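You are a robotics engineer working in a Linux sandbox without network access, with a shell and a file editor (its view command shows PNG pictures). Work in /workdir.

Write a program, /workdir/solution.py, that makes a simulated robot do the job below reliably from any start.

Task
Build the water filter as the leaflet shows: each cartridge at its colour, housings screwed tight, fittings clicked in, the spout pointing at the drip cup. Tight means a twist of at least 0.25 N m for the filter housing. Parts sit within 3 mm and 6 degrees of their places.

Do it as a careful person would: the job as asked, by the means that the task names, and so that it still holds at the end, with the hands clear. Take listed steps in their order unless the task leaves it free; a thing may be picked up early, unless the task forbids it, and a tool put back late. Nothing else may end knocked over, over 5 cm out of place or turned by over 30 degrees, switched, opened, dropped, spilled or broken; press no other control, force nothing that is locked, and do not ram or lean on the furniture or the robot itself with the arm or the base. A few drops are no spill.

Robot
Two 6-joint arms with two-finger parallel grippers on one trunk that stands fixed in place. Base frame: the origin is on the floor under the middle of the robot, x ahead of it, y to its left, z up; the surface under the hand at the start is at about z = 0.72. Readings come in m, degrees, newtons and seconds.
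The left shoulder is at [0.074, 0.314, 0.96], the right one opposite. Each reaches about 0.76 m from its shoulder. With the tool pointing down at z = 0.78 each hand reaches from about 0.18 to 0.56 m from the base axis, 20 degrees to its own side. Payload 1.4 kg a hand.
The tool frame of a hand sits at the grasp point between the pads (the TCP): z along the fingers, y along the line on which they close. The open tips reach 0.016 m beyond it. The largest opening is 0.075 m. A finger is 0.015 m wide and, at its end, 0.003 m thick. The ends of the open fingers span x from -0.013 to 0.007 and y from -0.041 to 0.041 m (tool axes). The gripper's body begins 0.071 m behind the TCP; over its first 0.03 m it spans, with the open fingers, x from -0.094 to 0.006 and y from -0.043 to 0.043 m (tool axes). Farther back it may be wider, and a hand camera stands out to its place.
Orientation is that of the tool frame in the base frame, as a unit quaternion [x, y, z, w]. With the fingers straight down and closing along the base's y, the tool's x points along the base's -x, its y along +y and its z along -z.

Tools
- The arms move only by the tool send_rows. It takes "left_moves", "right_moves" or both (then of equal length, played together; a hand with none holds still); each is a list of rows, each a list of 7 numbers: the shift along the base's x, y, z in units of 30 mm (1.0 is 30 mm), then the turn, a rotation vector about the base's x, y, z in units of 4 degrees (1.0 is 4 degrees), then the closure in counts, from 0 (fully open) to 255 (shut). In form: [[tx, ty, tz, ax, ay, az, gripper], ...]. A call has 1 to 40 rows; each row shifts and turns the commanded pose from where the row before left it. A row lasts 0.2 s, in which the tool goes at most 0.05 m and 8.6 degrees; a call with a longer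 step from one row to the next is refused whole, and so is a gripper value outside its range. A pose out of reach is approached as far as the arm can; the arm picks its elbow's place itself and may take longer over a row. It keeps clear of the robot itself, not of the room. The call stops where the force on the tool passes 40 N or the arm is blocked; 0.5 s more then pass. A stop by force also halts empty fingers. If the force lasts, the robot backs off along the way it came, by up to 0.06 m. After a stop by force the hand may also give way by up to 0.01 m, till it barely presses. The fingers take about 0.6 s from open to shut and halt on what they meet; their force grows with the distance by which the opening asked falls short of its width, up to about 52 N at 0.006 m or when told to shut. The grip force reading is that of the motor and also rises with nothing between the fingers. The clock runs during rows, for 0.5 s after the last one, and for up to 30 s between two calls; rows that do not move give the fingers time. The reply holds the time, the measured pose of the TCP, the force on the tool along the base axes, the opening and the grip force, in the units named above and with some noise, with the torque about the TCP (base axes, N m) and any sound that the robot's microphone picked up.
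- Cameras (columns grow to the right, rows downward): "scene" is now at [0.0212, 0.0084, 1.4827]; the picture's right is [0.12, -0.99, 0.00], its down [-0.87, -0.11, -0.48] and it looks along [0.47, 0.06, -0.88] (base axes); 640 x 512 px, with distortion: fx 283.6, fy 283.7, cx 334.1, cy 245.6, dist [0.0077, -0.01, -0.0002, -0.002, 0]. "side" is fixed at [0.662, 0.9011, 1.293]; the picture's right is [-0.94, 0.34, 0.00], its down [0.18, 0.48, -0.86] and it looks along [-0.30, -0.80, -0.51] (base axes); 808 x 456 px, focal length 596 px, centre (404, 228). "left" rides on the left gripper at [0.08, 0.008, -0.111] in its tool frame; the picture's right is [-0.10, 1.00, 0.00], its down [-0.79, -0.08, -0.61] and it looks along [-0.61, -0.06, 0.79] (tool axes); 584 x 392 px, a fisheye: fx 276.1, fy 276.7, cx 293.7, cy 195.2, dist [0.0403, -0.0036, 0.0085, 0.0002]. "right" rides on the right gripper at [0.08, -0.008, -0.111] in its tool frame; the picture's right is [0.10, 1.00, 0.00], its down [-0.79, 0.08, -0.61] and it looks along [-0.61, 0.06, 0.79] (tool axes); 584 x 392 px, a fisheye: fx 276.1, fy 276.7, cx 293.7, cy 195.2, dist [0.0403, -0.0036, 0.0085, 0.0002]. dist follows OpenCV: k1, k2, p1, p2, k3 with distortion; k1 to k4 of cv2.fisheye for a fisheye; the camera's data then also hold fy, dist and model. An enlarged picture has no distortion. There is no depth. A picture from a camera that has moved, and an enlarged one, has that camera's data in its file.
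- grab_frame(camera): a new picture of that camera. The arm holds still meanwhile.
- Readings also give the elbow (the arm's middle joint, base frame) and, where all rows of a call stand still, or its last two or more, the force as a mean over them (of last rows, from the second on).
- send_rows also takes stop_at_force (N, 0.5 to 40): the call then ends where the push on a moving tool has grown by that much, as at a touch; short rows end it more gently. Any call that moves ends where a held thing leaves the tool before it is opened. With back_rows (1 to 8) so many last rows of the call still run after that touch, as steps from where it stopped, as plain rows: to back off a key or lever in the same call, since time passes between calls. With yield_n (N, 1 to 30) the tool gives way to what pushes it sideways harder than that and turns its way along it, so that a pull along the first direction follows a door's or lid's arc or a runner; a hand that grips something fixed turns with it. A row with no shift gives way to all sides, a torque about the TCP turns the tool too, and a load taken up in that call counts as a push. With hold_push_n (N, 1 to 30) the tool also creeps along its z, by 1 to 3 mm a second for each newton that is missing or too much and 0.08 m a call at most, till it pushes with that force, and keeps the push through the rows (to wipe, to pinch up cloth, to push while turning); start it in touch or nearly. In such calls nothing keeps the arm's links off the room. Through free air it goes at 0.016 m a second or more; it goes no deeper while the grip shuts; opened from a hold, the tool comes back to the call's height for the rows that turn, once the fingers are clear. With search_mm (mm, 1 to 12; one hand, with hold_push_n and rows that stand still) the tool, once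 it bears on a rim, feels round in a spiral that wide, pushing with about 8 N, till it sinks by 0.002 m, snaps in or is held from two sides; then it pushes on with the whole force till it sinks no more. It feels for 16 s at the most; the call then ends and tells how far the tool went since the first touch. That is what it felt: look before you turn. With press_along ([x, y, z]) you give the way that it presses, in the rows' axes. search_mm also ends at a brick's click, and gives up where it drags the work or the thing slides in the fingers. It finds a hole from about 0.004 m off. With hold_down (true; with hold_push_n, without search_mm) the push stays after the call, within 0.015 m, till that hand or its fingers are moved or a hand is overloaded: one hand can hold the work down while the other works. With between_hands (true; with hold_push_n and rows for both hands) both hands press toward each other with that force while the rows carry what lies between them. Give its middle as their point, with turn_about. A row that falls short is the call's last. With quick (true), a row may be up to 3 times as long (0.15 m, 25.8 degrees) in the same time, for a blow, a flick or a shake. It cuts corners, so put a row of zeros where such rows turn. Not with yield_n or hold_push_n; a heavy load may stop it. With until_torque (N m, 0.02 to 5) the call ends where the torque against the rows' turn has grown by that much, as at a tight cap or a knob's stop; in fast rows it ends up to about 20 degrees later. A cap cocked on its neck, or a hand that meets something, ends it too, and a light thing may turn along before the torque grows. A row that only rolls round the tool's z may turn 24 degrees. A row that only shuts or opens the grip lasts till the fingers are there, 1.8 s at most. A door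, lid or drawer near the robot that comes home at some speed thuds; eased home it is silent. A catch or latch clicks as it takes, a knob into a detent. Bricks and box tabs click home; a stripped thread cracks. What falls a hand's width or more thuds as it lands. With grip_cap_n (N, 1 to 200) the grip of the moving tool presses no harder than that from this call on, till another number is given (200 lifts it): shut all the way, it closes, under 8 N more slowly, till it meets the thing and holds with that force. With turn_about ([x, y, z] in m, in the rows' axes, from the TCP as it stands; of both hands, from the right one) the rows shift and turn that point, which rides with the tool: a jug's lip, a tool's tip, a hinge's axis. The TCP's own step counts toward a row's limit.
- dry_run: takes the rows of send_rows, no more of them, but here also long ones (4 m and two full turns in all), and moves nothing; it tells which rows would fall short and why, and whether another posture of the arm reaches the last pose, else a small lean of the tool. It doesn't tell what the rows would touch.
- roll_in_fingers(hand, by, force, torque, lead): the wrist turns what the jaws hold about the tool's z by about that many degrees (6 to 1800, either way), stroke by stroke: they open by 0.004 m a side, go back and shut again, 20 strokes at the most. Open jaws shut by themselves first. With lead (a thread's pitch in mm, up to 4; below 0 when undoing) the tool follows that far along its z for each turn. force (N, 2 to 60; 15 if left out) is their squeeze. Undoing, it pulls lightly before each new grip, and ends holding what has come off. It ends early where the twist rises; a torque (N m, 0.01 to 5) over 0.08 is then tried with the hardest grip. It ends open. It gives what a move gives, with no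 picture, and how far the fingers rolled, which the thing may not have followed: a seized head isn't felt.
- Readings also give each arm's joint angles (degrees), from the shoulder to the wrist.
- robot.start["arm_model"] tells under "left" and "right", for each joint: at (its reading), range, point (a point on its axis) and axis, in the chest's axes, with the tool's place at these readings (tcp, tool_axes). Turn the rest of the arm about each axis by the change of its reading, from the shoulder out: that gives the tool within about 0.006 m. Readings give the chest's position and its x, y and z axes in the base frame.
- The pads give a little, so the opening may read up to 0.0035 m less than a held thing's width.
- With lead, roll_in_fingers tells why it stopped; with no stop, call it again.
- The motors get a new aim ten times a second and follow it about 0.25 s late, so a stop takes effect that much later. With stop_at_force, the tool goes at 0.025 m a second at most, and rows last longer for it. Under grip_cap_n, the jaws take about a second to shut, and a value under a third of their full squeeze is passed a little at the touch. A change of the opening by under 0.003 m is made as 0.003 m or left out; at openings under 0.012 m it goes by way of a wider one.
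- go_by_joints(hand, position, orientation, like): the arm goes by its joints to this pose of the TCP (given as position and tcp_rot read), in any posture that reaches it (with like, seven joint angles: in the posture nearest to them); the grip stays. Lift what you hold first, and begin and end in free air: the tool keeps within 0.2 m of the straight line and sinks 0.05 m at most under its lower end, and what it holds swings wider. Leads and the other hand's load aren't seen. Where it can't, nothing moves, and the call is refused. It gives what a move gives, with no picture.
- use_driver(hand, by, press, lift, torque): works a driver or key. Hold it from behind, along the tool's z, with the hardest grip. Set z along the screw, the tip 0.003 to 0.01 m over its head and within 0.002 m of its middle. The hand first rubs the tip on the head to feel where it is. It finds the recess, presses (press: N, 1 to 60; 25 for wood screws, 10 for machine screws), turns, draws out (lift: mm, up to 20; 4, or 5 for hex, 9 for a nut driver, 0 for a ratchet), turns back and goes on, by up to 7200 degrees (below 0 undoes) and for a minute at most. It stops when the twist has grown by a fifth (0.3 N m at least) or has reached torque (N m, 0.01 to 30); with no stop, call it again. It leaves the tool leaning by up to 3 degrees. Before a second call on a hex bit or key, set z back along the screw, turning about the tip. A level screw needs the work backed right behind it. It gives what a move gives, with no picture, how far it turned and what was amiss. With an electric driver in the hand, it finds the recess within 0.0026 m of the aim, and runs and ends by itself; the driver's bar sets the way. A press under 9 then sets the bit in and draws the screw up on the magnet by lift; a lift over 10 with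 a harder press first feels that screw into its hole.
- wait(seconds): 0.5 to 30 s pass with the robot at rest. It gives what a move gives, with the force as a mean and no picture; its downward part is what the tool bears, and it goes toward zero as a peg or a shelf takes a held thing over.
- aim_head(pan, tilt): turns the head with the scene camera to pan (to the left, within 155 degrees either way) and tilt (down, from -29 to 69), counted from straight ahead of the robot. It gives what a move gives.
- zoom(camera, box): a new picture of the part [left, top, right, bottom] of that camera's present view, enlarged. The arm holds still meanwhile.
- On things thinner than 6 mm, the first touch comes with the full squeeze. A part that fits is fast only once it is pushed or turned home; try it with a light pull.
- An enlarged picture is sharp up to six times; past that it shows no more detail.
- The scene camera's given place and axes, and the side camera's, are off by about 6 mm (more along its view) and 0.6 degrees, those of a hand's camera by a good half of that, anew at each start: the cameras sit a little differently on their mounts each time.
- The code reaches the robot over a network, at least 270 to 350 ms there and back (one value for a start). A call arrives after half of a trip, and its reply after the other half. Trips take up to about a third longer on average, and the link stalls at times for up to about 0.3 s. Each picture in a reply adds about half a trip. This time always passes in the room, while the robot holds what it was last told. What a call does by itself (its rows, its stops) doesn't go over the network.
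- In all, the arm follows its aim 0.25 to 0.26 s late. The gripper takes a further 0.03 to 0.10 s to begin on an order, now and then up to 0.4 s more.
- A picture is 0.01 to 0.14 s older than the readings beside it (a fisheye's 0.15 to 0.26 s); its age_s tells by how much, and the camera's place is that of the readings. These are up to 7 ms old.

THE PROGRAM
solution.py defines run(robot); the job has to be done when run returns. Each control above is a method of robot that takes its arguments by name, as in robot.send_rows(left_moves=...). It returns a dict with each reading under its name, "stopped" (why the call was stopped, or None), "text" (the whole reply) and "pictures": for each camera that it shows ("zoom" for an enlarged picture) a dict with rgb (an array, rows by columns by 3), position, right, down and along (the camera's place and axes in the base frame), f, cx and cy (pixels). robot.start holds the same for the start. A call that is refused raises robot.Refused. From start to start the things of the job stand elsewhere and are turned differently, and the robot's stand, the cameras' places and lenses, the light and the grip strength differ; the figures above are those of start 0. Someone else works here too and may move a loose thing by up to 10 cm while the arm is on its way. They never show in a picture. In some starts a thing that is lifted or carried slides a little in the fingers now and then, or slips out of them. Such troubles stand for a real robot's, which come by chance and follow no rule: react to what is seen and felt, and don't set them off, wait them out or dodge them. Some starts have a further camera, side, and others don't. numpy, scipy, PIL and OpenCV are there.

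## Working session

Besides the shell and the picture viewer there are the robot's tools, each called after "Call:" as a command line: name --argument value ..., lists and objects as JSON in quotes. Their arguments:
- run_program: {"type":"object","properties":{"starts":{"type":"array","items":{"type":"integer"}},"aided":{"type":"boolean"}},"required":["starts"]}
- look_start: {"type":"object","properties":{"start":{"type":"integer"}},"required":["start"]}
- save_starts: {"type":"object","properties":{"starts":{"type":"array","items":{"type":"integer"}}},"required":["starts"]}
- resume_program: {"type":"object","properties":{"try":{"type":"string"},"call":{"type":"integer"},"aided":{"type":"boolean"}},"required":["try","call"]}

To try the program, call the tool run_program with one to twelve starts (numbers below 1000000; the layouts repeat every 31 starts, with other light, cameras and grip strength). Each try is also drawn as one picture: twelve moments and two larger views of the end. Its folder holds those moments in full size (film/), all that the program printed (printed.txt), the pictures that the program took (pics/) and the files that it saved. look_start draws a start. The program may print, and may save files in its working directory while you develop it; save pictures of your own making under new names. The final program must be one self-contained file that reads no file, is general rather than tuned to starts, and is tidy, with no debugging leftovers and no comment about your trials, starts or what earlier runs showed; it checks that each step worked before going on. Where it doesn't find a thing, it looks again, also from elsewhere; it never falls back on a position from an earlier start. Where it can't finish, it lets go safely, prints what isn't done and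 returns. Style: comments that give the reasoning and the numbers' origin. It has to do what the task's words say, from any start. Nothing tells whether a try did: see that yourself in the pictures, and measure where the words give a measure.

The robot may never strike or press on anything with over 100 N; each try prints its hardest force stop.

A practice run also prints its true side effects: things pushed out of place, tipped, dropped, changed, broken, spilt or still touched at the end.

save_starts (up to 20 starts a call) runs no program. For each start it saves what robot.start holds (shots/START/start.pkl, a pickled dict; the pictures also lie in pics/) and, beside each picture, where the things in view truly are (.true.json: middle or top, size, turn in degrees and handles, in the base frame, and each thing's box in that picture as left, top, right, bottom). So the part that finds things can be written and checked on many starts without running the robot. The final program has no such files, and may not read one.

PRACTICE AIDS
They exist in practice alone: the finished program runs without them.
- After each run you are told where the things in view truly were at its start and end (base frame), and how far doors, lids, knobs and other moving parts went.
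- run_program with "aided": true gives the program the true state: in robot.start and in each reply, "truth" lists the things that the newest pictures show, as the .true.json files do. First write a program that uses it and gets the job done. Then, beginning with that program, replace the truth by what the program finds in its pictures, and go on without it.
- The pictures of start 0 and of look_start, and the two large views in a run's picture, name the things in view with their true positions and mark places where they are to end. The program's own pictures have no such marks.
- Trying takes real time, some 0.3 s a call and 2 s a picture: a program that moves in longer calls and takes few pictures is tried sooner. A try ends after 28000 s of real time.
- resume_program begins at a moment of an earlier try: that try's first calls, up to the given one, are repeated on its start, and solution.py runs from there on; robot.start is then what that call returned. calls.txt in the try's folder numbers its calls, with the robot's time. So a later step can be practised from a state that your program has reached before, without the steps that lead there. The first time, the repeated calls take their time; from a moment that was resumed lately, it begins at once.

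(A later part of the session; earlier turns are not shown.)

```bash
cd /workdir && wc -l src/* && cat exp.py && cat src/f_world*
```

```text
    89 src/a_geom.py
    96 src/b_kin.py
   360 src/c_fit.py
   309 src/d_shapes.py
   337 src/e_arm.py
   199 src/f_world.py
   183 src/g_find.py
   128 src/h_plan.py
   272 src/i_hands.py
   178 src/j_survey.py
   469 src/k_job.py
  2620 total
LIMIT=95
SAVE_VIEWS=True
from e_arm import *
from scipy.sparse.csgraph import dijkstra

# ----------------------------------------------------------------------------------------------
# What stands where, and ways for an arm that keep clear of it
# ----------------------------------------------------------------------------------------------
# The hand as balls (tool frame, mm): centre, radius, and the gap to other things at which it starts
# to feel cramped. Fingertips are placed by sight; the body's shape and place are known less well.
FINGER_BALLS = np.array([[x, y, z, r, margin] for z, xs, y, r, margin in (
    (14.5, (-5.5, 3.5), 1.5, 1.5, 2), (6, (-12, -4, 4), 2.2, 2.2, 2.5), (-6, (-22, -10, 3), 4, 4, 3),
    (-21, (-33, -16, 1), 7, 7, 4), (-38, (-48, -26, -4), 12, 12, 5), (-57, (-84, -58, -32, -6), 14, 14, 6))
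    for x in xs])
BODY_BALLS = np.array([[x, y, -72, 17, 7] for x in (-80, -45, -10) for y in (-31, 0, 31)]
                      + [[-44, 0, z, 31, 9] for z in (-105, -135, -165)]
                      + [[-84, 0, -97, 18, 9], [5, 0, -127, 15, 8], [38, 0, -127, 14, 8], [83, -9, -124, 24, 8],
                         [83, 9, -124, 24, 8]])
# Balls of 40 mm on the links: the joint that carries each, and its place from there. The last is the
# motor that stands out from the wrist.
LINK_BALLS = [(j, share * LINKS[j]) for j, shares in ((1, [0.6]), (2, [0, 0.25, 0.5, 0.75]), (3, [0, 0.6]))
              for share in shares] + [(3, LINKS[3] + Z * 0.066)]
RADII, MARGINS = np.r_[FINGER_BALLS, FINGER_BALLS, BODY_BALLS, [[0, 0, 0, 40, 12]] * len(LINK_BALLS)][:, 3:].T * MM
# Things that stand about loose are known from afar only, so the gripper's body keeps further off them.
BERTHS = MARGINS + np.repeat([0, 6 * MM, 0], [2 * len(FINGER_BALLS), len(BODY_BALLS), len(LINK_BALLS)])
FAR = 0.09      # gaps wider than this are all the same


def balls(arm, q, opening):
    """The tool's poses and the centres of the arm's balls for a stack of motor angles."""
    T, places, frames = chain(arm.hand, q + arm.usual_slack)
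    finger = FINGER_BALLS[:, :3] * MM + Y * np.broadcast_to(opening, len(q))[:, None, None] / 2
    body = np.broadcast_to(BODY_BALLS[:, :3] * MM, (len(q), len(BODY_BALLS), 3))
    hand = np.concatenate([finger, finger * [1, -1, 1], body], 1) @ T[:, :3, :3].transpose(0, 2, 1)
    links = np.stack([places[:, j] + frames[:, j] @ place for j, place in LINK_BALLS], 1)
    return arm.foot @ T, apply(arm.foot, np.concatenate([hand + T[:, None, :3, 3], links], 1))


def joint_room(q):
    """How far the joints are from the ends of their ranges; negative if out of reach."""
    return np.nan_to_num(np.minimum(q - LOW, HIGH - q), nan=-1.0).min(-1)


class Thing:
    def __init__(self, kind, T, holder=None):
        self.kind, self.shape, self.T = kind, kind.shape, T
        self.holder = holder    # the thing that it rides on
        self.lost = False       # whether it has to be looked for

    @property
    def loose(self):
        return self.holder.loose if self.holder else self.kind not in (BASE, OBSTACLE)

    @property
    def centre(self):
        return apply(self.T, self.shape.centre)

    @property
    def corners(self):
        return apply(self.T, self.shape.corners)


def obstacle(low, high, T=np.eye(4)):
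    """A plain box (m)."""
    shape = Shape()
    shape.box(np.divide(low, MM), np.divide(high, MM))
    thing = Thing(OBSTACLE, T)
    thing.shape = shape.close()
    return thing


def upward(T):
    """The way by which open fingers leave a thing: up, as far as the plane of their pads allows."""
    return unit(Z - T[..., :3, 1] * T[..., 2:3, 1])


class World:
    def __init__(self):
        self.things = []
        self.screens = []       # parts of the room that can hide things
        self.sore = []          # arms and their postures in which the present step has gone wrong
        self.platform = obstacle((-0.1, -0.45, 0.79), (0.167, 0.45, 0.847))     # the robot's own
        # The table. Until the rest of the room has been seen, the arms keep over the tallest thing of
        # the job and well away from where walls and leaflet may be.
        self.room = [obstacle((-1, -1, 0), (2, 2, TABLE)), obstacle((0.1, -1, 0), (2, 2, 0.875)),
                     obstacle((-1, -1, 0), (2, -0.42, 2)),
                     obstacle((0, -1, 0), (1, 2, 1), pose(spin(1, 25 * DEG), [0.52, 0, TABLE]))]
        # Each arm waits folded up on its own side while the other works.
        self.idle = {hand: obstacle((0, 0.31 * -s - 0.08, 1.0), (0.33, 0.31 * -s + 0.08, 1.4))
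                     for hand, s in SIDE.items()}

    def move(self, thing, T):
        """Gives a thing a new pose, along with what rides on it."""
        change = T @ inv(thing.T)
        for other in self.things:
            if other.holder is thing:
                other.T = change @ other.T
        thing.T = T

    def of_kind(self, kind):
        return [thing for thing in self.things if thing.kind is kind]

    def others(self, thing):
        """Everything that may hide a thing or be in its way."""
        return [t for t in self.things + self.screens if t is not thing]

    def distances(self, points, things):
        flat = points.reshape(-1, 3)
        nearest = np.full(len(flat), FAR)
        x, y, z = np.ascontiguousarray(flat.T)
        for thing in things:
            corners = thing.corners
            low, high = corners.min(0) - FAR, corners.max(0) + FAR
            near = np.flatnonzero((z < high[2]) & (x > low[0]) & (x < high[0]) & (y > low[1]) & (y < high[1]))
            if len(near):
                nearest[near] = np.minimum(nearest[near], thing.shape.distance(apply(inv(thing.T), flat[near])))
        return nearest.reshape(points.shape[:-1])

    def ease(self, arm, q, opening):
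        """Gaps round the arm and what it holds, in units of the gap that feels cramped: one row for
        each posture, one column for each ball."""
        T, centres = balls(arm, q, opening)
        things = self.others(arm.held) + self.room + [self.idle[arm.hand]]
        ease = np.min([(self.distances(centres, group) - RADII) / cramped for group, cramped in (
            ([t for t in things if t.loose], BERTHS), ([t for t in things if not t.loose], MARGINS),
            ([self.platform], 15 * MM))], 0)      # the robot itself refuses to come much nearer than that
        if arm.held is None:
            return ease
        skin = arm.held.shape.skin
        skin = apply(arm.in_hand, skin[::len(skin) // 60 + 1, :3])
        load = self.distances(skin @ T[:, :3, :3].transpose(0, 2, 1) + T[:, None, :3, 3], things + [self.platform])
        return np.hstack([ease, load / (7 * MM)])

    def stance_costs(self, arm, T, opening, rise, lenient=False):
        """How awkward it is to bring the hand straight down by `rise` to each of a stack of poses. What
        was planned with a margin is checked leniently later, when things are measured a little off."""
        opening, rise = np.broadcast_to(opening, len(T)), np.broadcast_to(rise, len(T))
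        q = np.stack([arm.joints_for(poses(T[:, :3, :3], T[:, :3, 3] + upward(T) * share * rise[:, None]))
                      for share in (0, 0.5, 1)])
        room = joint_room(q).min(0)
        tilt = np.abs(T[:, 2, 1])       # of the line on which the fingers close
        least_room, least_tip, least_body = (0.1 * DEG, -1.4, -0.1) if lenient else (2.5 * DEG, 0, 0.3)
        cost = np.where((room > least_room) & (tilt < 0.66), np.exp(-np.abs(room) / (7 * DEG)) + tilt ** 2, np.inf)
        for posture in (posture for other, posture in self.sore if other is arm):
            cost += np.nan_to_num(0.8 * np.exp(-(np.linalg.norm(q[1] - posture, axis=1) / (25 * DEG)) ** 2))
        tips = np.r_[MARGINS < 3.5 * MM]
        for level, closing, weight in ((q[0], 0, 1), (q[2], 0, 0.3), (q[1], 0, 0.3), (q[0], SPARE - 2 * MM, 0)):
            live = np.flatnonzero(np.isfinite(cost))
            if len(live):
                ease = self.ease(arm, level[live], np.maximum(opening[live] - closing, 0))[:, :len(tips)]
                tip, body = ease[:, tips].min(1), ease[:, ~tips].min(1)
                fits = (tip > least_tip) & (body > least_body)
                cost[live[fits]] += weight * (np.exp(-tip[fits]) + 3 * np.exp(-body[fits]))
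                cost[live[~fits]] = np.inf
        return cost

    def route(self, arm, goal):
        """Joint angles that lead to the goal, one straight leg after another; None if none is found.

        The legs of a random road map are checked only when the shortest way wants them."""
        draw = np.random.default_rng(1)
        levers = np.array([0.45, 0.45, 0.4, 0.25, 0.2, 0.1])
        ends = np.array([arm.q, goal])
        tight = self.ease(arm, ends, arm.opening).min(1)

        def leg_cost(a, b):
            span = norm((nodes[a] - nodes[b]) * levers)
            along = np.linspace(0, 1, int(span / 0.012) + 3)
            ease = self.ease(arm, nodes[a] + along[:, None] * (nodes[b] - nodes[a]), arm.opening).min(1)
            # A moving arm strays from its path, so it needs wide gaps, save where it starts and ends.
            needed = np.full(len(along), 1.6)
            for end, way in ((a, along), (b, 1 - along)):
                if end < 2:
                    needed = np.minimum(needed, tight[end] - 0.3 + way * span / 0.03)
            return np.inf if np.any(ease < needed) else 0.1 + span * (1 + 20 * np.exp(-ease).mean())

        for count in (20, 60, 150):
            raised = [arm.joints_for(shifted(T, Z * up - back * unit((T[:3, 3] - waist(arm.hand)) * [1, 1, 0])))
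                      for T in map(arm.tcp_at, ends) for up in (0.04, 0.09, 0.15) for back in (0, 0.4 * up, up)]
            blend = ends[0] + draw.uniform(0, 1, (8 * count, 1)) * (ends[1] - ends[0])
            blend += draw.normal([0, -10, 0, 0, 0, 0], np.sqrt(count) * np.array([3, 4, 4, 4, 3, 3]), blend.shape) * DEG
            nodes = np.vstack([raised, blend])
            nodes = nodes[joint_room(nodes) > 2 * DEG]
            nodes = np.vstack([ends, nodes[self.ease(arm, nodes, arm.opening).min(1) > 2.2][:count + 18]])
            costs = 0.1 + 1.8 * np.linalg.norm((nodes[:, None] - nodes) * levers, axis=2)  # as in free air
            checked = np.zeros(costs.shape, bool)
            while True:
                usable = np.isfinite(costs) & (checked | (checked.sum() < 800))
                total, before = dijkstra(np.where(usable, costs, 0), indices=1, return_predecessors=True)
                if not np.isfinite(total[0]):
                    break
                path = [0]
                while path[-1] != 1:
                    path.append(before[path[-1]])
                fresh = [leg for leg in zip(path, path[1:]) if not checked[leg]]
                if not fresh:
                    return nodes[path[1:]]
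                for a, b in fresh:
                    checked[a, b] = checked[b, a] = True
                    costs[a, b] = costs[b, a] = leg_cost(a, b)
        return None
```

```bash
cd /workdir && cat src/i_hands.py
```

```text
from h_plan import *

# ----------------------------------------------------------------------------------------------
# Moving, looking, picking up and putting down
# ----------------------------------------------------------------------------------------------


def done(stopped):
    if stopped:
        raise Trouble(stopped)


def waiting_posture(arm):
    return arm.joints_for(pose(attitude(0, 25 * DEG), [0.25, 0.3 * SIDE[arm.hand], 1.03]))


def disc_round(point, radius):
    return point + radius * np.array([X, -X, Y, -Y])


class Hands:
    def __init__(self, robot):
        self.arms = {hand: Arm(robot, hand) for hand in SIDE}
        self.world = World()
        self.planner = Planner(self.world, self.arms.values())
        self.draw = np.random.default_rng(3)
        self.base = None
        self.active = None      # the arm that is not in its waiting posture
        self.source = None      # the pose and the holder that the held thing was taken from
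        self.clear = 0.0        # the height to which its TCP must rise before it may go elsewhere

    # ---- moving

    def go(self, arm, q, speed=0.2):
        if self.active is not arm:
            if self.active:
                self.park(self.active)
            arm.agree()
        self.active, self.clear = arm, 0.0
        legs = self.world.route(arm, q) if joint_room(q) > 0 else None
        if legs is None:
            note("noway", joint_room(q) / DEG, self.world.ease(arm, np.array([arm.q, q]), arm.opening).min(1), q / DEG, arm.q / DEG)
            raise Trouble("no free way")
        for leg in legs:
            done(arm.follow([leg], speed))

    def park(self, arm):
        self.go(arm, waiting_posture(arm))
        self.active = None

    def settle(self, arm, T, point, tolerance):
        """Lands at a pose in free air, until a point of the tool frame is where that pose puts it."""
        for landing in range(4):
            if landing == 3:
                arm.agree()
            done(arm.land(T))
            miss = apply(arm.tcp, point) - apply(T, point)
            note("land", miss / MM)
            if norm(miss * [1, 1, 0.6]) < tolerance:
                break
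            if norm(miss) > 12 * MM:
                self.bump(arm)

    def bump(self, arm):
        """The arm is held up by something, so the loose things next to it may have been pushed."""
        centres = balls(arm, arm.q[None], arm.opening)[1][0]
        for thing in self.world.others(arm.held):
            if thing.kind.grips and thing.loose and (self.world.distances(centres, [thing]) - RADII).min() < 12 * MM:
                thing.lost = True
                if thing.holder:
                    thing.holder.lost = True
        raise Trouble("something is in the way")

    def lift(self, arm, rise):
        way = Z if arm.held else upward(arm.tcp)
        while joint_room(arm.joints_for(shifted(arm.tcp, way * rise))) < 0 < rise:
            rise -= 5 * MM
        if rise > 0:
            done(arm.ease_to(shifted(arm.tcp, way * rise), 6 * MM))

    def hover(self, arm, T, rise, opening):
        """Goes to `rise` above a pose that lies among things, and sets the fingers for it."""
        self.go(arm, arm.joints_for(shifted(T, upward(T) * rise)))
        arm.width = opening - SPARE
        arm.grip(opening)
        self.clear = arm.tcp[2, 3]

    def rise_clear(self, arm):
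        if self.clear:
            self.lift(arm, self.clear - arm.tcp[2, 3])
        self.clear = 0.0

    # ---- looking

    def shoot(self, arm, points):
        view = arm.shoot(points)
        if arm.held:
            arm.held.T = view.T @ inv(arm.mount) @ arm.in_hand
        return view

    def frame(self, arm, thing, *more):
        """A picture that takes in a thing and more points."""
        if arm.held:
            arm.held.T = arm.tcp @ arm.in_hand
        return self.shoot(arm, np.vstack([thing.centre + 1.2 * (thing.corners - thing.centre), *more]))

    def viewpoints(self, arm, point, near, far, count):
        """Free postures, high over the table, from which the camera sees a point beside the fingers."""
        n, uniform = 4000, self.draw.uniform
        R = attitude(heading(point - waist(arm.hand)) + uniform(-80, 80, n) * DEG, uniform(-15, 50, n) * DEG,
                     uniform(-70, 70, n) * DEG)
        ray = unit(np.stack([uniform(-0.55, 0.55, n), uniform(-0.85, -0.28, n), np.ones(n)], 1))
        T = poses(R, point - np.einsum("nij,nj->ni", R, apply(arm.mount, ray * uniform(near, far, (n, 1)))))
        q = arm.joints_for(T[T[:, 2, 3] > 0.91])
        q = q[joint_room(q) > 6 * DEG][:3 * count]
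        return q[self.world.ease(arm, q, arm.opening).min(1) > 3][:count] if len(q) else q

    def look_from_elsewhere(self, point, radius, near=0.22, far=0.36):
        """The arm and a picture of the surroundings of a point, from a new side."""
        arms = sorted(self.arms.values(), key=lambda a: norm(point - waist(a.hand)) - 0.15 * (a is self.active))
        for arm in arms:
            for q in self.viewpoints(arm, point, near, far, 3)[:1]:
                self.go(arm, q)
                return arm, self.shoot(arm, disc_round(point, radius))
        raise Trouble("no place to look from")

    def locate(self, view, thing, cov, T=None):
        """Fits a thing in a view, leaving out the edges that other things hide."""
        cover([view], self.world.others(thing))
        T = thing.T if T is None else T
        found = fit(view, thing.shape, T, cov)
        for wider in (1.5, 2.5):
            if found.support < 0.7:
                found = max(found, fit(view, thing.shape, T, cov * wider ** 2), key=lambda f: f.support)
        return found

    def see_holder(self, arm, view, holder):
        """Places the base or the block, and what rides on it, as this hand sees it now. Returns a
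        function that gives the covariance of that at any point."""
        place = holder.T[:3, 3]
        level = pose(spin(2, heading(holder.T[:3, 0])), [*place[:2], TABLE]) @ holder.kind.rests[0]
        found = self.locate(view, holder, arm.doubt(place) + spread([2 * MM, 2 * MM, MM], [0, 0, DEG]), level)
        note(holder.kind.name, found, holder.T)
        if found.support < 0.4 and found.count > 60:
            holder.lost = True
            raise Trouble("the %s is not where it was" % holder.kind.name)
        if found.support > 0.4:
            self.world.move(holder, found.T)
        return lambda point: about(point, place) @ found.cov @ about(point, place).T

    def see_loose(self, arm, view, thing):
        """Places a thing that is not held as this hand sees it now. Returns how much too high it looks."""
        place = thing.T[:3, 3]
        if thing.kind is SPOUT and thing.holder:    # its mirror finish shows its turn, but not its place
            cov = self.see_holder(arm, view, thing.holder)(place) + spread(0.3 * MM, np.array([0.7, 0.7, 4]) * DEG)
        else:
            cov = arm.doubt(place) + about_centre(thing.shape, thing.T, [4, 4, 1], [1.5, 1.5, 4])
        found, *flipped = (self.locate(view, thing, cov, T) for T in both_ways(thing.kind, thing.T))
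        note("loose", found, thing.T, colour_match(view, thing.shape, found.T), [round(f.support, 2) for f in flipped])
        if flipped and flipped[0].support > max(found.support + 0.1, 0.7):
            thing.T = rested(thing.kind, flipped[0].T)
            raise Trouble("it lies the other way round")
        if found.support < 0.45 or found.support * colour_match(view, thing.shape, found.T) ** 0.5 < 0.38:
            thing.lost = True
            raise Trouble("it is not where it was")
        thing.T = rested(thing.kind, found.T)
        return apply(found.T, thing.shape.centre) - thing.centre

    def see_held(self, arm, fresh=False, bend=1):
        """Measures how the thing sits in the fingers. Unless it is freshly taken, it is believed to have
        slid or tipped between the pads only where that suits the picture clearly better. bend: by how
        many degrees it may have turned out of the plane of the pads."""
        thing, view = arm.held, self.frame(arm, arm.held)
        tcp = view.T @ inv(arm.mount)
        M = about(thing.T[:3, 3], apply(tcp, TIP)) @ np.kron(np.eye(2), tcp[:3, :3])
        cov = M @ spread(np.array([3, 0.7, 3]) * MM, np.array([bend, 4, 1]) * DEG) @ M.T
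        found = self.locate(view, thing, cov)
        if not fresh:
            steady = self.locate(view, thing, cov / 25)
            found = steady if steady.support > found.support - 0.06 else found
        note("held", found, thing.T)
        slid = norm(apply(found.T @ inv(thing.T), apply(tcp, TIP)) - apply(tcp, TIP))
        if found.support < 0.4 and found.count > 15 or slid > (30 if found.support > 0.8 else 15) * MM:
            raise Trouble("it is not seen in the fingers")
        thing.T, arm.in_hand = found.T, inv(tcp) @ found.T

    # ---- picking up and putting down

    def pick(self, arm, thing, grip, turn, lift):
        relative = turn @ grip.T
        goal, opening = thing.T @ relative, min(grip.width + SPARE, OPEN)
        rise = rise_for(thing, thing.T, goal)
        self.hover(arm, goal, rise, opening)
        arm.width = grip.width
        offset = self.see_loose(arm, self.frame(arm, thing), thing)
        if not np.isfinite(self.world.stance_costs(arm, (thing.T @ relative)[None], opening, rise, True)[0]):
            raise Trouble("seen from close by, that grip has no room")
        goal = shifted(thing.T @ relative, offset)
        self.settle(arm, shifted(goal, upward(goal) * (rise - 10 * MM)), TIP, 2.5 * MM)
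        for tolerance in np.array([1.6, 2.4, 3.2, 4, 4]) * MM:      # far out, each landing is a new draw
            done(arm.ease_to(goal))
            miss = norm(apply(arm.tcp, TIP) - apply(goal, TIP))
            note("down", (apply(arm.tcp, TIP) - apply(goal, TIP)) / MM)
            if not tolerance < miss < 10 * MM:
                break
        if miss > 4 * MM:
            self.bump(arm)
        arm.grip(0, grip_cap_n=thing.kind.squeeze)
        note("grip", arm.opening / MM, arm.squeeze, difference(arm.tcp, goal))
        if not max(grip.width - 4 * MM, SHUT) < arm.opening < grip.width + 3 * MM:      # the pads give by 3.5 mm
            thing.lost = True
            raise Trouble("the fingers did not close on it")
        self.source = thing.T, thing.holder
        thing.T, thing.holder = shifted(thing.T, offset), None
        arm.hold(thing)
        self.lift(arm, lift)
        self.clear = 0.0
        self.see_held(arm, fresh=True)

    def turn_costs(self, arm, T, rise, tilt=np.eye(4)):
        """What it costs to put the held thing at pose T, for each of its turns. The tool may be wanted
        tilted from there."""
        thing, before = arm.held, arm.held.T
        arm.held, thing.T = None, T
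        tcp = T @ thing.kind.turns @ inv(arm.in_hand) @ tilt
        costs = self.world.stance_costs(arm, tcp, min(arm.width + SPARE, OPEN), rise, True)
        arm.held, thing.T = thing, before
        return costs

    def bring(self, arm, T, rise, tilt=np.eye(4)):
        """Carries the held thing to `rise` above pose T. Returns the turn about its z that suits best."""
        costs = self.turn_costs(arm, T, rise, tilt)
        if not np.isfinite(costs.min()):
            raise Trouble("it can't be put there with this grip")
        turn = arm.held.kind.turns[np.argmin(costs)]
        self.go(arm, arm.joints_for(shifted(T @ turn @ inv(arm.in_hand) @ tilt, Z * rise)), 0.15)
        self.clear = arm.tcp[2, 3]
        return turn

    def let_go(self, arm):
        thing = arm.held
        arm.hold(None)
        thing.T = arm.tcp @ arm.in_hand
        arm.grip(min(arm.width + SPARE, OPEN))
        self.lift(arm, rise_for(thing, thing.T, arm.tcp))
        self.clear = 0.0

    def put_down(self, arm, T):
        """Leaves the held thing on the table. The aim lies 2 mm deep, so that it surely touches; not so
        for a ring, where the fingertips would."""
        thing = arm.held
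        T = T @ self.bring(arm, T, 35 * MM)
        self.see_held(arm)
        self.settle(arm, shifted(T @ inv(arm.in_hand), Z * 15 * MM), arm.in_hand[:3, 3], 4 * MM)
        stopped = arm.ease_to(shifted(T @ inv(arm.in_hand), Z * (1 if thing.kind is RING else -2) * MM))
        done(stopped if not arm.held or (arm.tcp @ arm.in_hand - T)[2, 3] > 4 * MM else None)
        self.let_go(arm)
        thing.T = pose(T[:3, :3], [*thing.T[:2, 3], T[2, 3]])
        self.see_loose(arm, self.frame(arm, thing), thing)

    def put_aside(self, arm):
        """Leaves the held thing wherever there is room near by; failing that, where it came from."""
        thing = arm.held
        thing.T = arm.tcp @ arm.in_hand
        rests = self.planner.spare_rests(thing)
        costs = [self.turn_costs(arm, T, 35 * MM).min() + 3 * norm(T[:3, 3] - thing.T[:3, 3])
                 + 4 * self.planner.whim * self.draw.random() for T in rests]
        if np.isfinite(min(costs, default=np.inf)):
            self.put_down(arm, rests[int(np.argmin(costs))])
        else:
            self.put_down(arm, self.source[0])
            thing.holder = self.source[1]
```

```bash
cd /workdir && cat src/g_find.py src/h_plan.py && cat dev/off.py
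```

```text
from f_world import *

# ----------------------------------------------------------------------------------------------
# Finding things in pictures: patches of colour suggest poses, and edges confirm them
# ----------------------------------------------------------------------------------------------
# Hue (the angle of log R/G and log B/G, taken against the table's grey) and its tolerance.
HUES = {NAVY: (136, 35), CLAY: (-45, 20), RUBBER: (-5, 18), LEAF: (-132, 30), BRASS: (-80, 14)}
FOUND, SURE = 0.55, 0.88    # scores from which a thing counts as found, and no better pose is sought


def colour_map(view, spared=None):
    """For each pixel, one bit for each colour that it may have. A thing may fill a close picture, so
    its pixels can be spared when the table's grey is taken."""
    if view.colours is None:
        log, plain = cv2.GaussianBlur(view.log, (0, 0), 1), view.free.copy()
        if spared is not None:
            cv2.fillConvexPoly(plain, cv2.convexHull(spared.astype(np.int32)), 0)
        pixels = np.mgrid[4:view.size[0]:8, 4:view.size[1]:8].reshape(2, -1).T
        x, y, _ = view.at_height(pixels, TABLE).T
        on_table = (x > 0.2) & (x < 0.6) & (y > -0.45) & (y < 0.6) & (plain[pixels[:, 1], pixels[:, 0]] > 0)
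        log = log - np.median(log[tuple(pixels[on_table | (on_table.sum() < 200), ::-1].T)], 0)
        red, blue, light = log[..., 0] - log[..., 1], log[..., 2] - log[..., 1], log.mean(2)
        hue, vivid = np.arctan2(blue, red), np.hypot(red, blue) > 0.22
        masks = {colour: vivid & (np.abs(wrap(hue - centre * DEG)) < tolerance * DEG)
                 for colour, (centre, tolerance) in HUES.items()}
        stripes = np.abs(light - cv2.GaussianBlur(light, (0, 0), 3))
        masks.update({WHITE: ~vivid & (light > 0), BLACK: ~vivid & (light < -0.5), GLASS: blue - red > 0.06,
                      BARS: cv2.blur(np.minimum(stripes, 0.15) * ~vivid, (21, 21)) > 0.05})
        view.colours = sum(mask.astype(np.uint16) << colour for colour, mask in masks.items()) * view.free
    return view.colours


def colour_match(view, shape, T):
    """The share of a shape's visible skin that has its colour in the picture: a geometric mean over its
    colours, so that one which is missing tells."""
    skin, eye = shape.skin, apply(inv(T), view.eye)
    skin = skin[((eye - skin[:, :3]) * skin[:, 3:6]).sum(1) > 0]
    skin = skin[~shape.hides(eye, skin[:, :3], -MM, glass=True)]
    points = apply(T, skin[:, :3])
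    shown = view.shows(points)
    if not shown.any():
        return 1.0
    u, v = view.project(points[shown]).round().astype(int).T
    colours, seen = skin[shown, 6].astype(int), colour_map(view, view.project(points))[v, u]
    shares = np.array([(seen[colours == c] >> c & 1).mean() for c in set(colours) - {METAL}])
    return max(0.0, float(np.exp(np.log(shares + 0.03).mean()) - 0.03)) if len(shares) else 1.0


def likeness(views, shape, T):
    """A quick measure of how well a pose suits the edges in some pictures, forgiving a few pixels."""
    outlines = [outline for outline in (Outline(view, shape, T, most=80) for view in views) if outline.count >= 8]
    steps = np.concatenate([outline.steps(outline.pixels[:, None], 2)[:, 0] for outline in outlines] + [np.zeros(5)])
    return float((steps / (steps + 2 * HALF_STEP)).mean())


def headings(kind, rest):
    """Turns about the vertical that look different, so close that no edge moves more than 10 mm."""
    upright = abs(rest[2, 2]) > 0.99
    if upright and kind.round:
        return np.zeros(1)
    period = 2 * np.pi / (len(kind.turns) if upright else 1)
    reach = np.ptp(apply(rest, kind.shape.corners)[:, :2], axis=0).max() * 0.7
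    return np.linspace(0, period, max(12, int(period * reach / 0.010)), endpoint=False)


def guesses(view, kind, known=(), levels=(0,)):
    """For each patch of a kind's colour and each of its rests, on the table or at some level (mm) above
    it, the poses that would explain the patch."""
    mask = (colour_map(view) >> kind.colour & 1).astype(np.uint8)
    for thing in known:
        points = apply(thing.T, thing.shape.skin[thing.shape.skin[:, 6] == kind.colour, :3])
        if len(points) and np.all((points - view.eye) @ view.T[:3, 2] > 0.03):
            hull = cv2.convexHull(view.project(points).astype(np.int32))
            cv2.polylines(cv2.fillConvexPoly(mask, hull, 0), [hull], True, 0, 5)
    mask = cv2.morphologyEx(cv2.morphologyEx(mask, cv2.MORPH_CLOSE, np.ones((5, 5))), cv2.MORPH_OPEN, np.ones((3, 3)))
    skin = kind.shape.skin[kind.shape.skin[:, 6] == kind.colour]
    for contour in cv2.findContours(mask, cv2.RETR_EXTERNAL, cv2.CHAIN_APPROX_SIMPLE)[0]:
        patch = cv2.moments(cv2.convexHull(contour))
        if patch["m00"] < 100:
            continue
        centre = np.array([patch["m10"], patch["m01"]]) / patch["m00"]
        for rest in [standing(level) @ rest for level in levels for rest in kind.rests]:
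            middle = apply(rest, skin[:, :3]).mean(0)
            place = view.at_height(centre, TABLE + middle[2])
            if not (0.12 < place[0] < 0.8 and -0.56 < place[1] < 0.62 and view.shows(place[None])[0]):
                continue
            group = []
            for R in spin(2, headings(kind, rest)):
                T = pose(R, place - R @ middle) @ rest
                area = cv2.contourArea(cv2.convexHull(view.project(apply(T, skin[:, :3])).astype(np.float32)))
                if 0.3 * area < patch["m00"] < 4 * area:
                    group.append(T)
            yield group


def rested(kind, T):
    """A pose set square on the table or the rack, unless it is too far from that to be a reading's error."""
    for rest in kind.rests:
        axis, centre = T[:3, 2], apply(T, kind.shape.centre)
        square = unit(axis * [1, 1, 0]) * norm(rest[:2, 2]) + Z * rest[2, 2]
        if axis @ square > np.cos(6 * DEG):
            level = turned(T, swing(axis, square), centre)
            for height in TABLE + rest[2, 3] + np.array([0, RACK_TOP]) * MM:
                if abs(height - level[2, 3]) < 5.5 * MM:
                    return shifted(level, Z * (height - level[2, 3]))
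    return T


def about_centre(shape, T, shift, turn):
    """Covariance of a pose whose shape may have shifted, and turned about its middle."""
    M = about(T[:3, 3], apply(T, shape.centre))
    return M @ spread(np.multiply(shift, MM), np.multiply(turn, DEG)) @ M.T


def confirm(views, shape, T, least=0.35, keep=0.6):
    """Fits a pose in every view that shows at least that share of it. Returns a score and the mean
    pose. Unknown things may stand in the way, so only the better views are kept."""
    cov, results = about_centre(shape, T, [3, 3, 1.5], [2, 2, 3]), []
    for view in views:
        found = refine(view, shape, T, T, cov)
        if found.share > least and found.count >= 15:
            results.append((found.support * colour_match(view, shape, found.T) ** 0.5, found))
    results = sorted(results, key=lambda result: -result[0])[:max(2, int(keep * len(results)))]
    if not results:
        return 0.0, T
    weights = [score ** 4 * inv(found.cov + cov / 9) + 1e-6 * np.eye(6) for score, found in results]
    nudge = np.linalg.solve(sum(weights), sum(w @ difference(found.T, T) for w, (_, found) in zip(weights, results)))
    return np.mean([score for score, _ in results]) - 0.1 / len(results) ** 2, nudged(T, nudge)


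def best_of(view, shape, group, doubt=0.0):
    """The best fit that starts from the likeliest poses of a group."""
    group = sorted(group, key=lambda T: -likeness([view], shape, T) - 0.5 * colour_match(view, shape, T))[:2]
    return max((fit(view, shape, T, about_centre(shape, T, [5, 5, 1], [1, 1, 8]) + doubt) for T in group),
               key=lambda found: found.support)


def cover(views, things):
    for view in views:
        view.covers = [(t.shape, t.T, 1.5 * MM) for t in things]


def find(views, kind, known, count=1, levels=(0,), tumbled=False):
    """Up to `count` things of a kind that the views show besides the known ones. A tumbled thing may
    lie on others at any slant."""
    cover(views, known)
    finds = []

    def taken(T, things):
        skin = kind.shape.skin
        points, patch = apply(T, skin[::3, :3]), skin[skin[:, 6] == kind.colour, :3].mean(0)
        return any(norm(t.centre - apply(T, kind.shape.centre)) < 15 * MM
                   or t.kind is kind and norm(apply(t.T, patch) - apply(T, patch)) < 15 * MM
                   or np.mean(t.shape.distance(apply(inv(t.T), points)) < -3 * MM) > 0.15 for t in things)

    def better_than(least):
        things = []
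        for score, thing in sorted(finds, key=lambda f: -f[0]):
            if score > least and not taken(thing.T, things):
                things.append(thing)
        return things[:count]

    for view in views:
        for group in filter(None, guesses(view, kind, known + better_than(SURE), levels)):
            sure = better_than(SURE)
            if len(sure) < count:
                found = best_of(view, kind.shape, group, about_centre(kind.shape, group[0], [4, 4, 7], 13) * tumbled)
                if found.support > 0.45 and not taken(found.T, known + sure):
                    score, T = max((confirm(views, kind.shape, T) for T in both_ways(kind, found.T)), key=lambda f: f[0])
                    finds.append((score, Thing(kind, rested(kind, T))))
                    note("find", kind.name, score, finds[-1][1].centre, T[:3, 2])
    return better_than(FOUND)


def find_among(views, kind, known, group, least=0.35):
    """The thing near the one of some rough poses that suits all views best; None if none does."""
    cover(views, known)
    finds = []
    for T in sorted(group, key=lambda T: -likeness(views, kind.shape, T))[:8]:
        finds.append(confirm(views, kind.shape, confirm(views, kind.shape, T, least)[1], least, 1))
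    score, T = max(finds, key=lambda f: f[0], default=(0, np.eye(4)))
    note("among", kind.name, score, T[:3, 3], heading(T[:3, 0]) / DEG, [(round(float(s), 2), round(heading(T[:3, 0]) / DEG)) for s, T in finds])
    return Thing(kind, rested(kind, T)) if score > FOUND else None
from g_find import *

# ----------------------------------------------------------------------------------------------
# Choosing grips. Where no one grip serves both where a thing is and where it is to go, it is put
# down on the table on the way, turned or stood up, and taken anew by either hand.
# ----------------------------------------------------------------------------------------------
EASY = 3.5      # a move that costs less needs no stop on the way
STOP = 1.5      # what a stop costs


def rise_for(thing, T, tcp):
    """How far the hand has to come down from above, for fingertips and thing to be clear at first."""
    top = apply(T, thing.shape.corners)[:, 2].max()
    return np.maximum(top + 25 * MM - tcp[..., 2, 3], 35 * MM)


def spout_stands(block, count):
    return block.T @ poses(spin(2, np.arange(count) * 2 * np.pi / count), Z * BLOCK_TOP * MM)


class Planner:
    def __init__(self, world, arms):
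        self.world, self.arms = world, list(arms)
        self.draw = np.random.default_rng(2)
        self.whim = 0.0     # noise on the costs, so that a step that failed is tried another way

    def grip_costs(self, thing, T, rise=0.0, allowed=True, push=0.0, lenient=False):
        """For each arm and grip of a thing at pose T: what its best turn costs, and which turn that is.
        If the thing is to be pushed down, the soft wrist must not give so far that it counts as blocked."""
        kind, before = thing.kind, thing.T
        costs = np.full((len(self.arms), len(kind.grips), len(kind.turns)), np.inf)
        thing.T = T
        for arm, row, mask in zip(self.arms, costs, np.broadcast_to(allowed, costs.shape[:2])):
            grips = [grip for grip, wanted in zip(kind.grips, mask) if wanted]
            if grips:
                tcp = (T @ kind.turns @ np.array([grip.T for grip in grips])[:, None]).reshape(-1, 4, 4)
                opening = np.repeat([min(grip.width + SPARE, OPEN) for grip in grips], len(kind.turns))
                cost = self.world.stance_costs(arm, tcp, opening, np.maximum(rise_for(thing, T, tcp), rise), lenient)
                for k in np.flatnonzero(np.isfinite(cost)) if push else ():
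                    cost[k] += (norm(arm.lead_for(arm.joints_for(tcp[k]), push * DOWN, T[:3, 3])) / (22 * DEG)) ** 4
                row[mask] = cost.reshape(len(grips), -1)
        thing.T = before
        costs += self.whim * self.draw.random(costs.shape)
        return costs.min(2), costs.argmin(2)

    def taking_costs(self, thing, rise=0.0, push=0.0):
        """The same for a thing where it is. If it is hemmed in, the margins are given up."""
        for lenient in (False, True):
            costs, turns = self.grip_costs(thing, thing.T, rise, push=push, lenient=lenient)
            if np.isfinite(costs).any():
                break
        return costs, turns

    def final_costs(self, thing, goal, rise, allowed=True):
        suits = np.array([grip.cost for grip in thing.kind.grips])
        return self.grip_costs(thing, goal, rise, allowed & np.isfinite(suits), 25 * (thing.kind in FITTINGS))[0] + suits

    def gap(self, thing, other, rise=0.0):
        """The gap between a thing, raised by so much, and another."""
        return self.world.distances(apply(other.T, other.shape.skin[:, :3]) - Z * rise, [thing]).min()

    def hindrance(self, thing):
        """A loose thing that lies on this one or leaves no room for the fingers; None if none does."""
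        others = [t for t in self.world.others(thing) if t.kind.grips and not t.holder and self.gap(thing, t) < 0.04]
        if others and np.isfinite(self.grip_costs(thing, thing.T)[0]).any():
            others = [t for t in others if min(self.gap(thing, t, rise) for rise in (8 * MM, 16 * MM))
                      < min(self.gap(thing, t), 0) - 1.5 * MM]
        return min((t for t in others if np.isfinite(self.grip_costs(t, t.T)[0]).any()),
                   key=lambda t: self.gap(thing, t), default=None)

    def easiest(self, thing, costs, turns):
        """The arm, grip and turn with the least cost. If there is none, the thing wants a closer look."""
        if not np.isfinite(costs.min()):
            thing.lost = True
            raise Trouble("no grip serves for the " + thing.kind.name)
        a, g = np.unravel_index(np.argmin(costs), costs.shape)
        note("PLAN", thing.kind.name, costs.min(), self.arms[a].hand, g, turns[a, g])
        return self.arms[a], thing.kind.grips[g], thing.kind.turns[turns[a, g]]

    def effort(self, thing, goal, rise):
        """A measure by which to take the easiest of several things first."""
        here = self.taking_costs(thing)[0]
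        return min((here + self.final_costs(thing, goal, rise, np.isfinite(here))).min(), EASY + STOP + here.min())

    def spare_rests(self, thing, spots=12):
        """Poses in which the thing could be left: on the roomiest parts of the table, or for the spout,
        which can't stand, in its block."""
        if thing.kind is SPOUT:
            return list(spout_stands(self.world.of_kind(BLOCK)[0], 12))
        others = self.world.others(thing) + self.world.room[1:] + [self.world.platform]
        grid = np.stack(np.meshgrid(np.arange(0.26, 0.55, 0.02), np.arange(-0.4, 0.45, 0.02), TABLE + 0.005), -1)
        grid = grid.reshape(-1, 3)
        room = self.world.distances(grid, others) + self.draw.random(len(grid)) * 0.01
        rests, level = [], TABLE + 2 * MM * (thing.kind is RING)    # fingertips may reach below a ring
        for _ in range(spots):
            spot = grid[np.argmax(room)] * [1, 1, 0] + Z * level
            room[np.linalg.norm(grid - spot, axis=1) < 0.075] = -1
            for rest in thing.kind.rests:
                ways = headings(thing.kind, rest)
                for R in spin(2, ways[::len(ways) // 8 or 1] + self.draw.random()):
                    T = pose(R, spot - R @ apply(rest, thing.shape.centre) * [1, 1, 0]) @ rest
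                    if self.world.distances(apply(T, thing.shape.skin[:, :3]), others).min() > 12 * MM:
                        rests.append(T)
        return rests

    def next_move(self, thing, lift, goal, rise):
        """The first move of the cheapest way to the goal: arm, grip, turn, and where to put the thing."""
        here, turns = self.taking_costs(thing, lift)
        there = self.final_costs(thing, goal, rise)
        first, target = here + there, goal
        if first.min() > EASY and np.isfinite(here).any() and np.isfinite(there).any():
            # The grips that serve at either end are enough for one stop; only two stops need them all.
            for allowed in (np.isfinite(here) | np.isfinite(there), True):
                rests = self.spare_rests(thing)
                costs = np.array([here] + [self.grip_costs(thing, T, allowed=allowed)[0] for T in rests] + [there])
                flat = costs.reshape(len(costs), -1)
                moves = np.array([(row + flat).min(1) for row in flat]) + STOP
                if thing.kind is SPOUT:     # it stays in its block, and is swivelled by a quarter turn at most
                    outlets = np.array([thing.T] + rests)[:, :3, 0]
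                    moves[:-1, :-1][outlets @ outlets.T < -0.1] = np.inf
                total, after = dijkstra(np.where(np.isfinite(moves), moves, 0), indices=len(flat) - 1,
                                        return_predecessors=True)
                note("stops", thing.kind.name, len(rests), total[0], after[0], after[after[0]] if after[0] >= 0 else -1)
                if np.isfinite(total[0]):
                    first, target = here + costs[after[0]], (rests + [goal])[after[0] - 1]
                    break
        note("target", target is goal, target[:3, 3], np.isfinite(here).sum(), np.isfinite(there).sum())
        return *self.easiest(thing, first, turns), target
"offline: from off import *  -> names of solution.py; job=restore(None,'013_start0/ck_cal.pkl')"
import sys;sys.path[:0]=['/workdir/dev']
exec(compile(open('/workdir/solution.py').read(),'solution.py','exec'),globals())
from sheet import sheet
def note(*w):
    w=list(w)
    if len(w)>2 and isinstance(w[1],Fit):
        f=w[1];w[1:3]=['sup %.2f n %d sh %.2f'%(f.support,f.count,f.share),difference(f.T,w[2])/U6]
    print(*w)

import json
def records(path):
    out=[]
    for f in sorted(glob.glob('/workdir/runs/'+path)):
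        with open(f,'rb') as h:
            while 1:
                try: out.append(dict(pickle.load(h),run=os.path.dirname(f)))
                except EOFError: break
    return out
_js={}
def view_of(r):
    if r['run'] not in _js: _js[r['run']]=[(f,json.load(open(f))) for f in glob.glob(r['run']+'/pics/*zoom.json')]
    f,j=min(_js[r['run']],key=lambda x:norm(np.subtract(x[1]['position'],r['key'][0]))*100+norm(np.subtract(x[1]['along'],r['key'][1]))*10+abs(x[1]['f']-r['key'][2])*.01)
    v=View(dict(j,rgb=cv2.imread(f[:-4]+'png')[...,::-1].copy()),r['viewT']);v.free=np.kron(np.unpackbits(r['free'])[:292*292].reshape(292,292),np.ones((2,2),np.uint8))
    v.covers=[(KINDS_BY_NAME[k].shape,T,1.5*MM) for k,T in r['covers'] if k in KINDS_BY_NAME];return v
```

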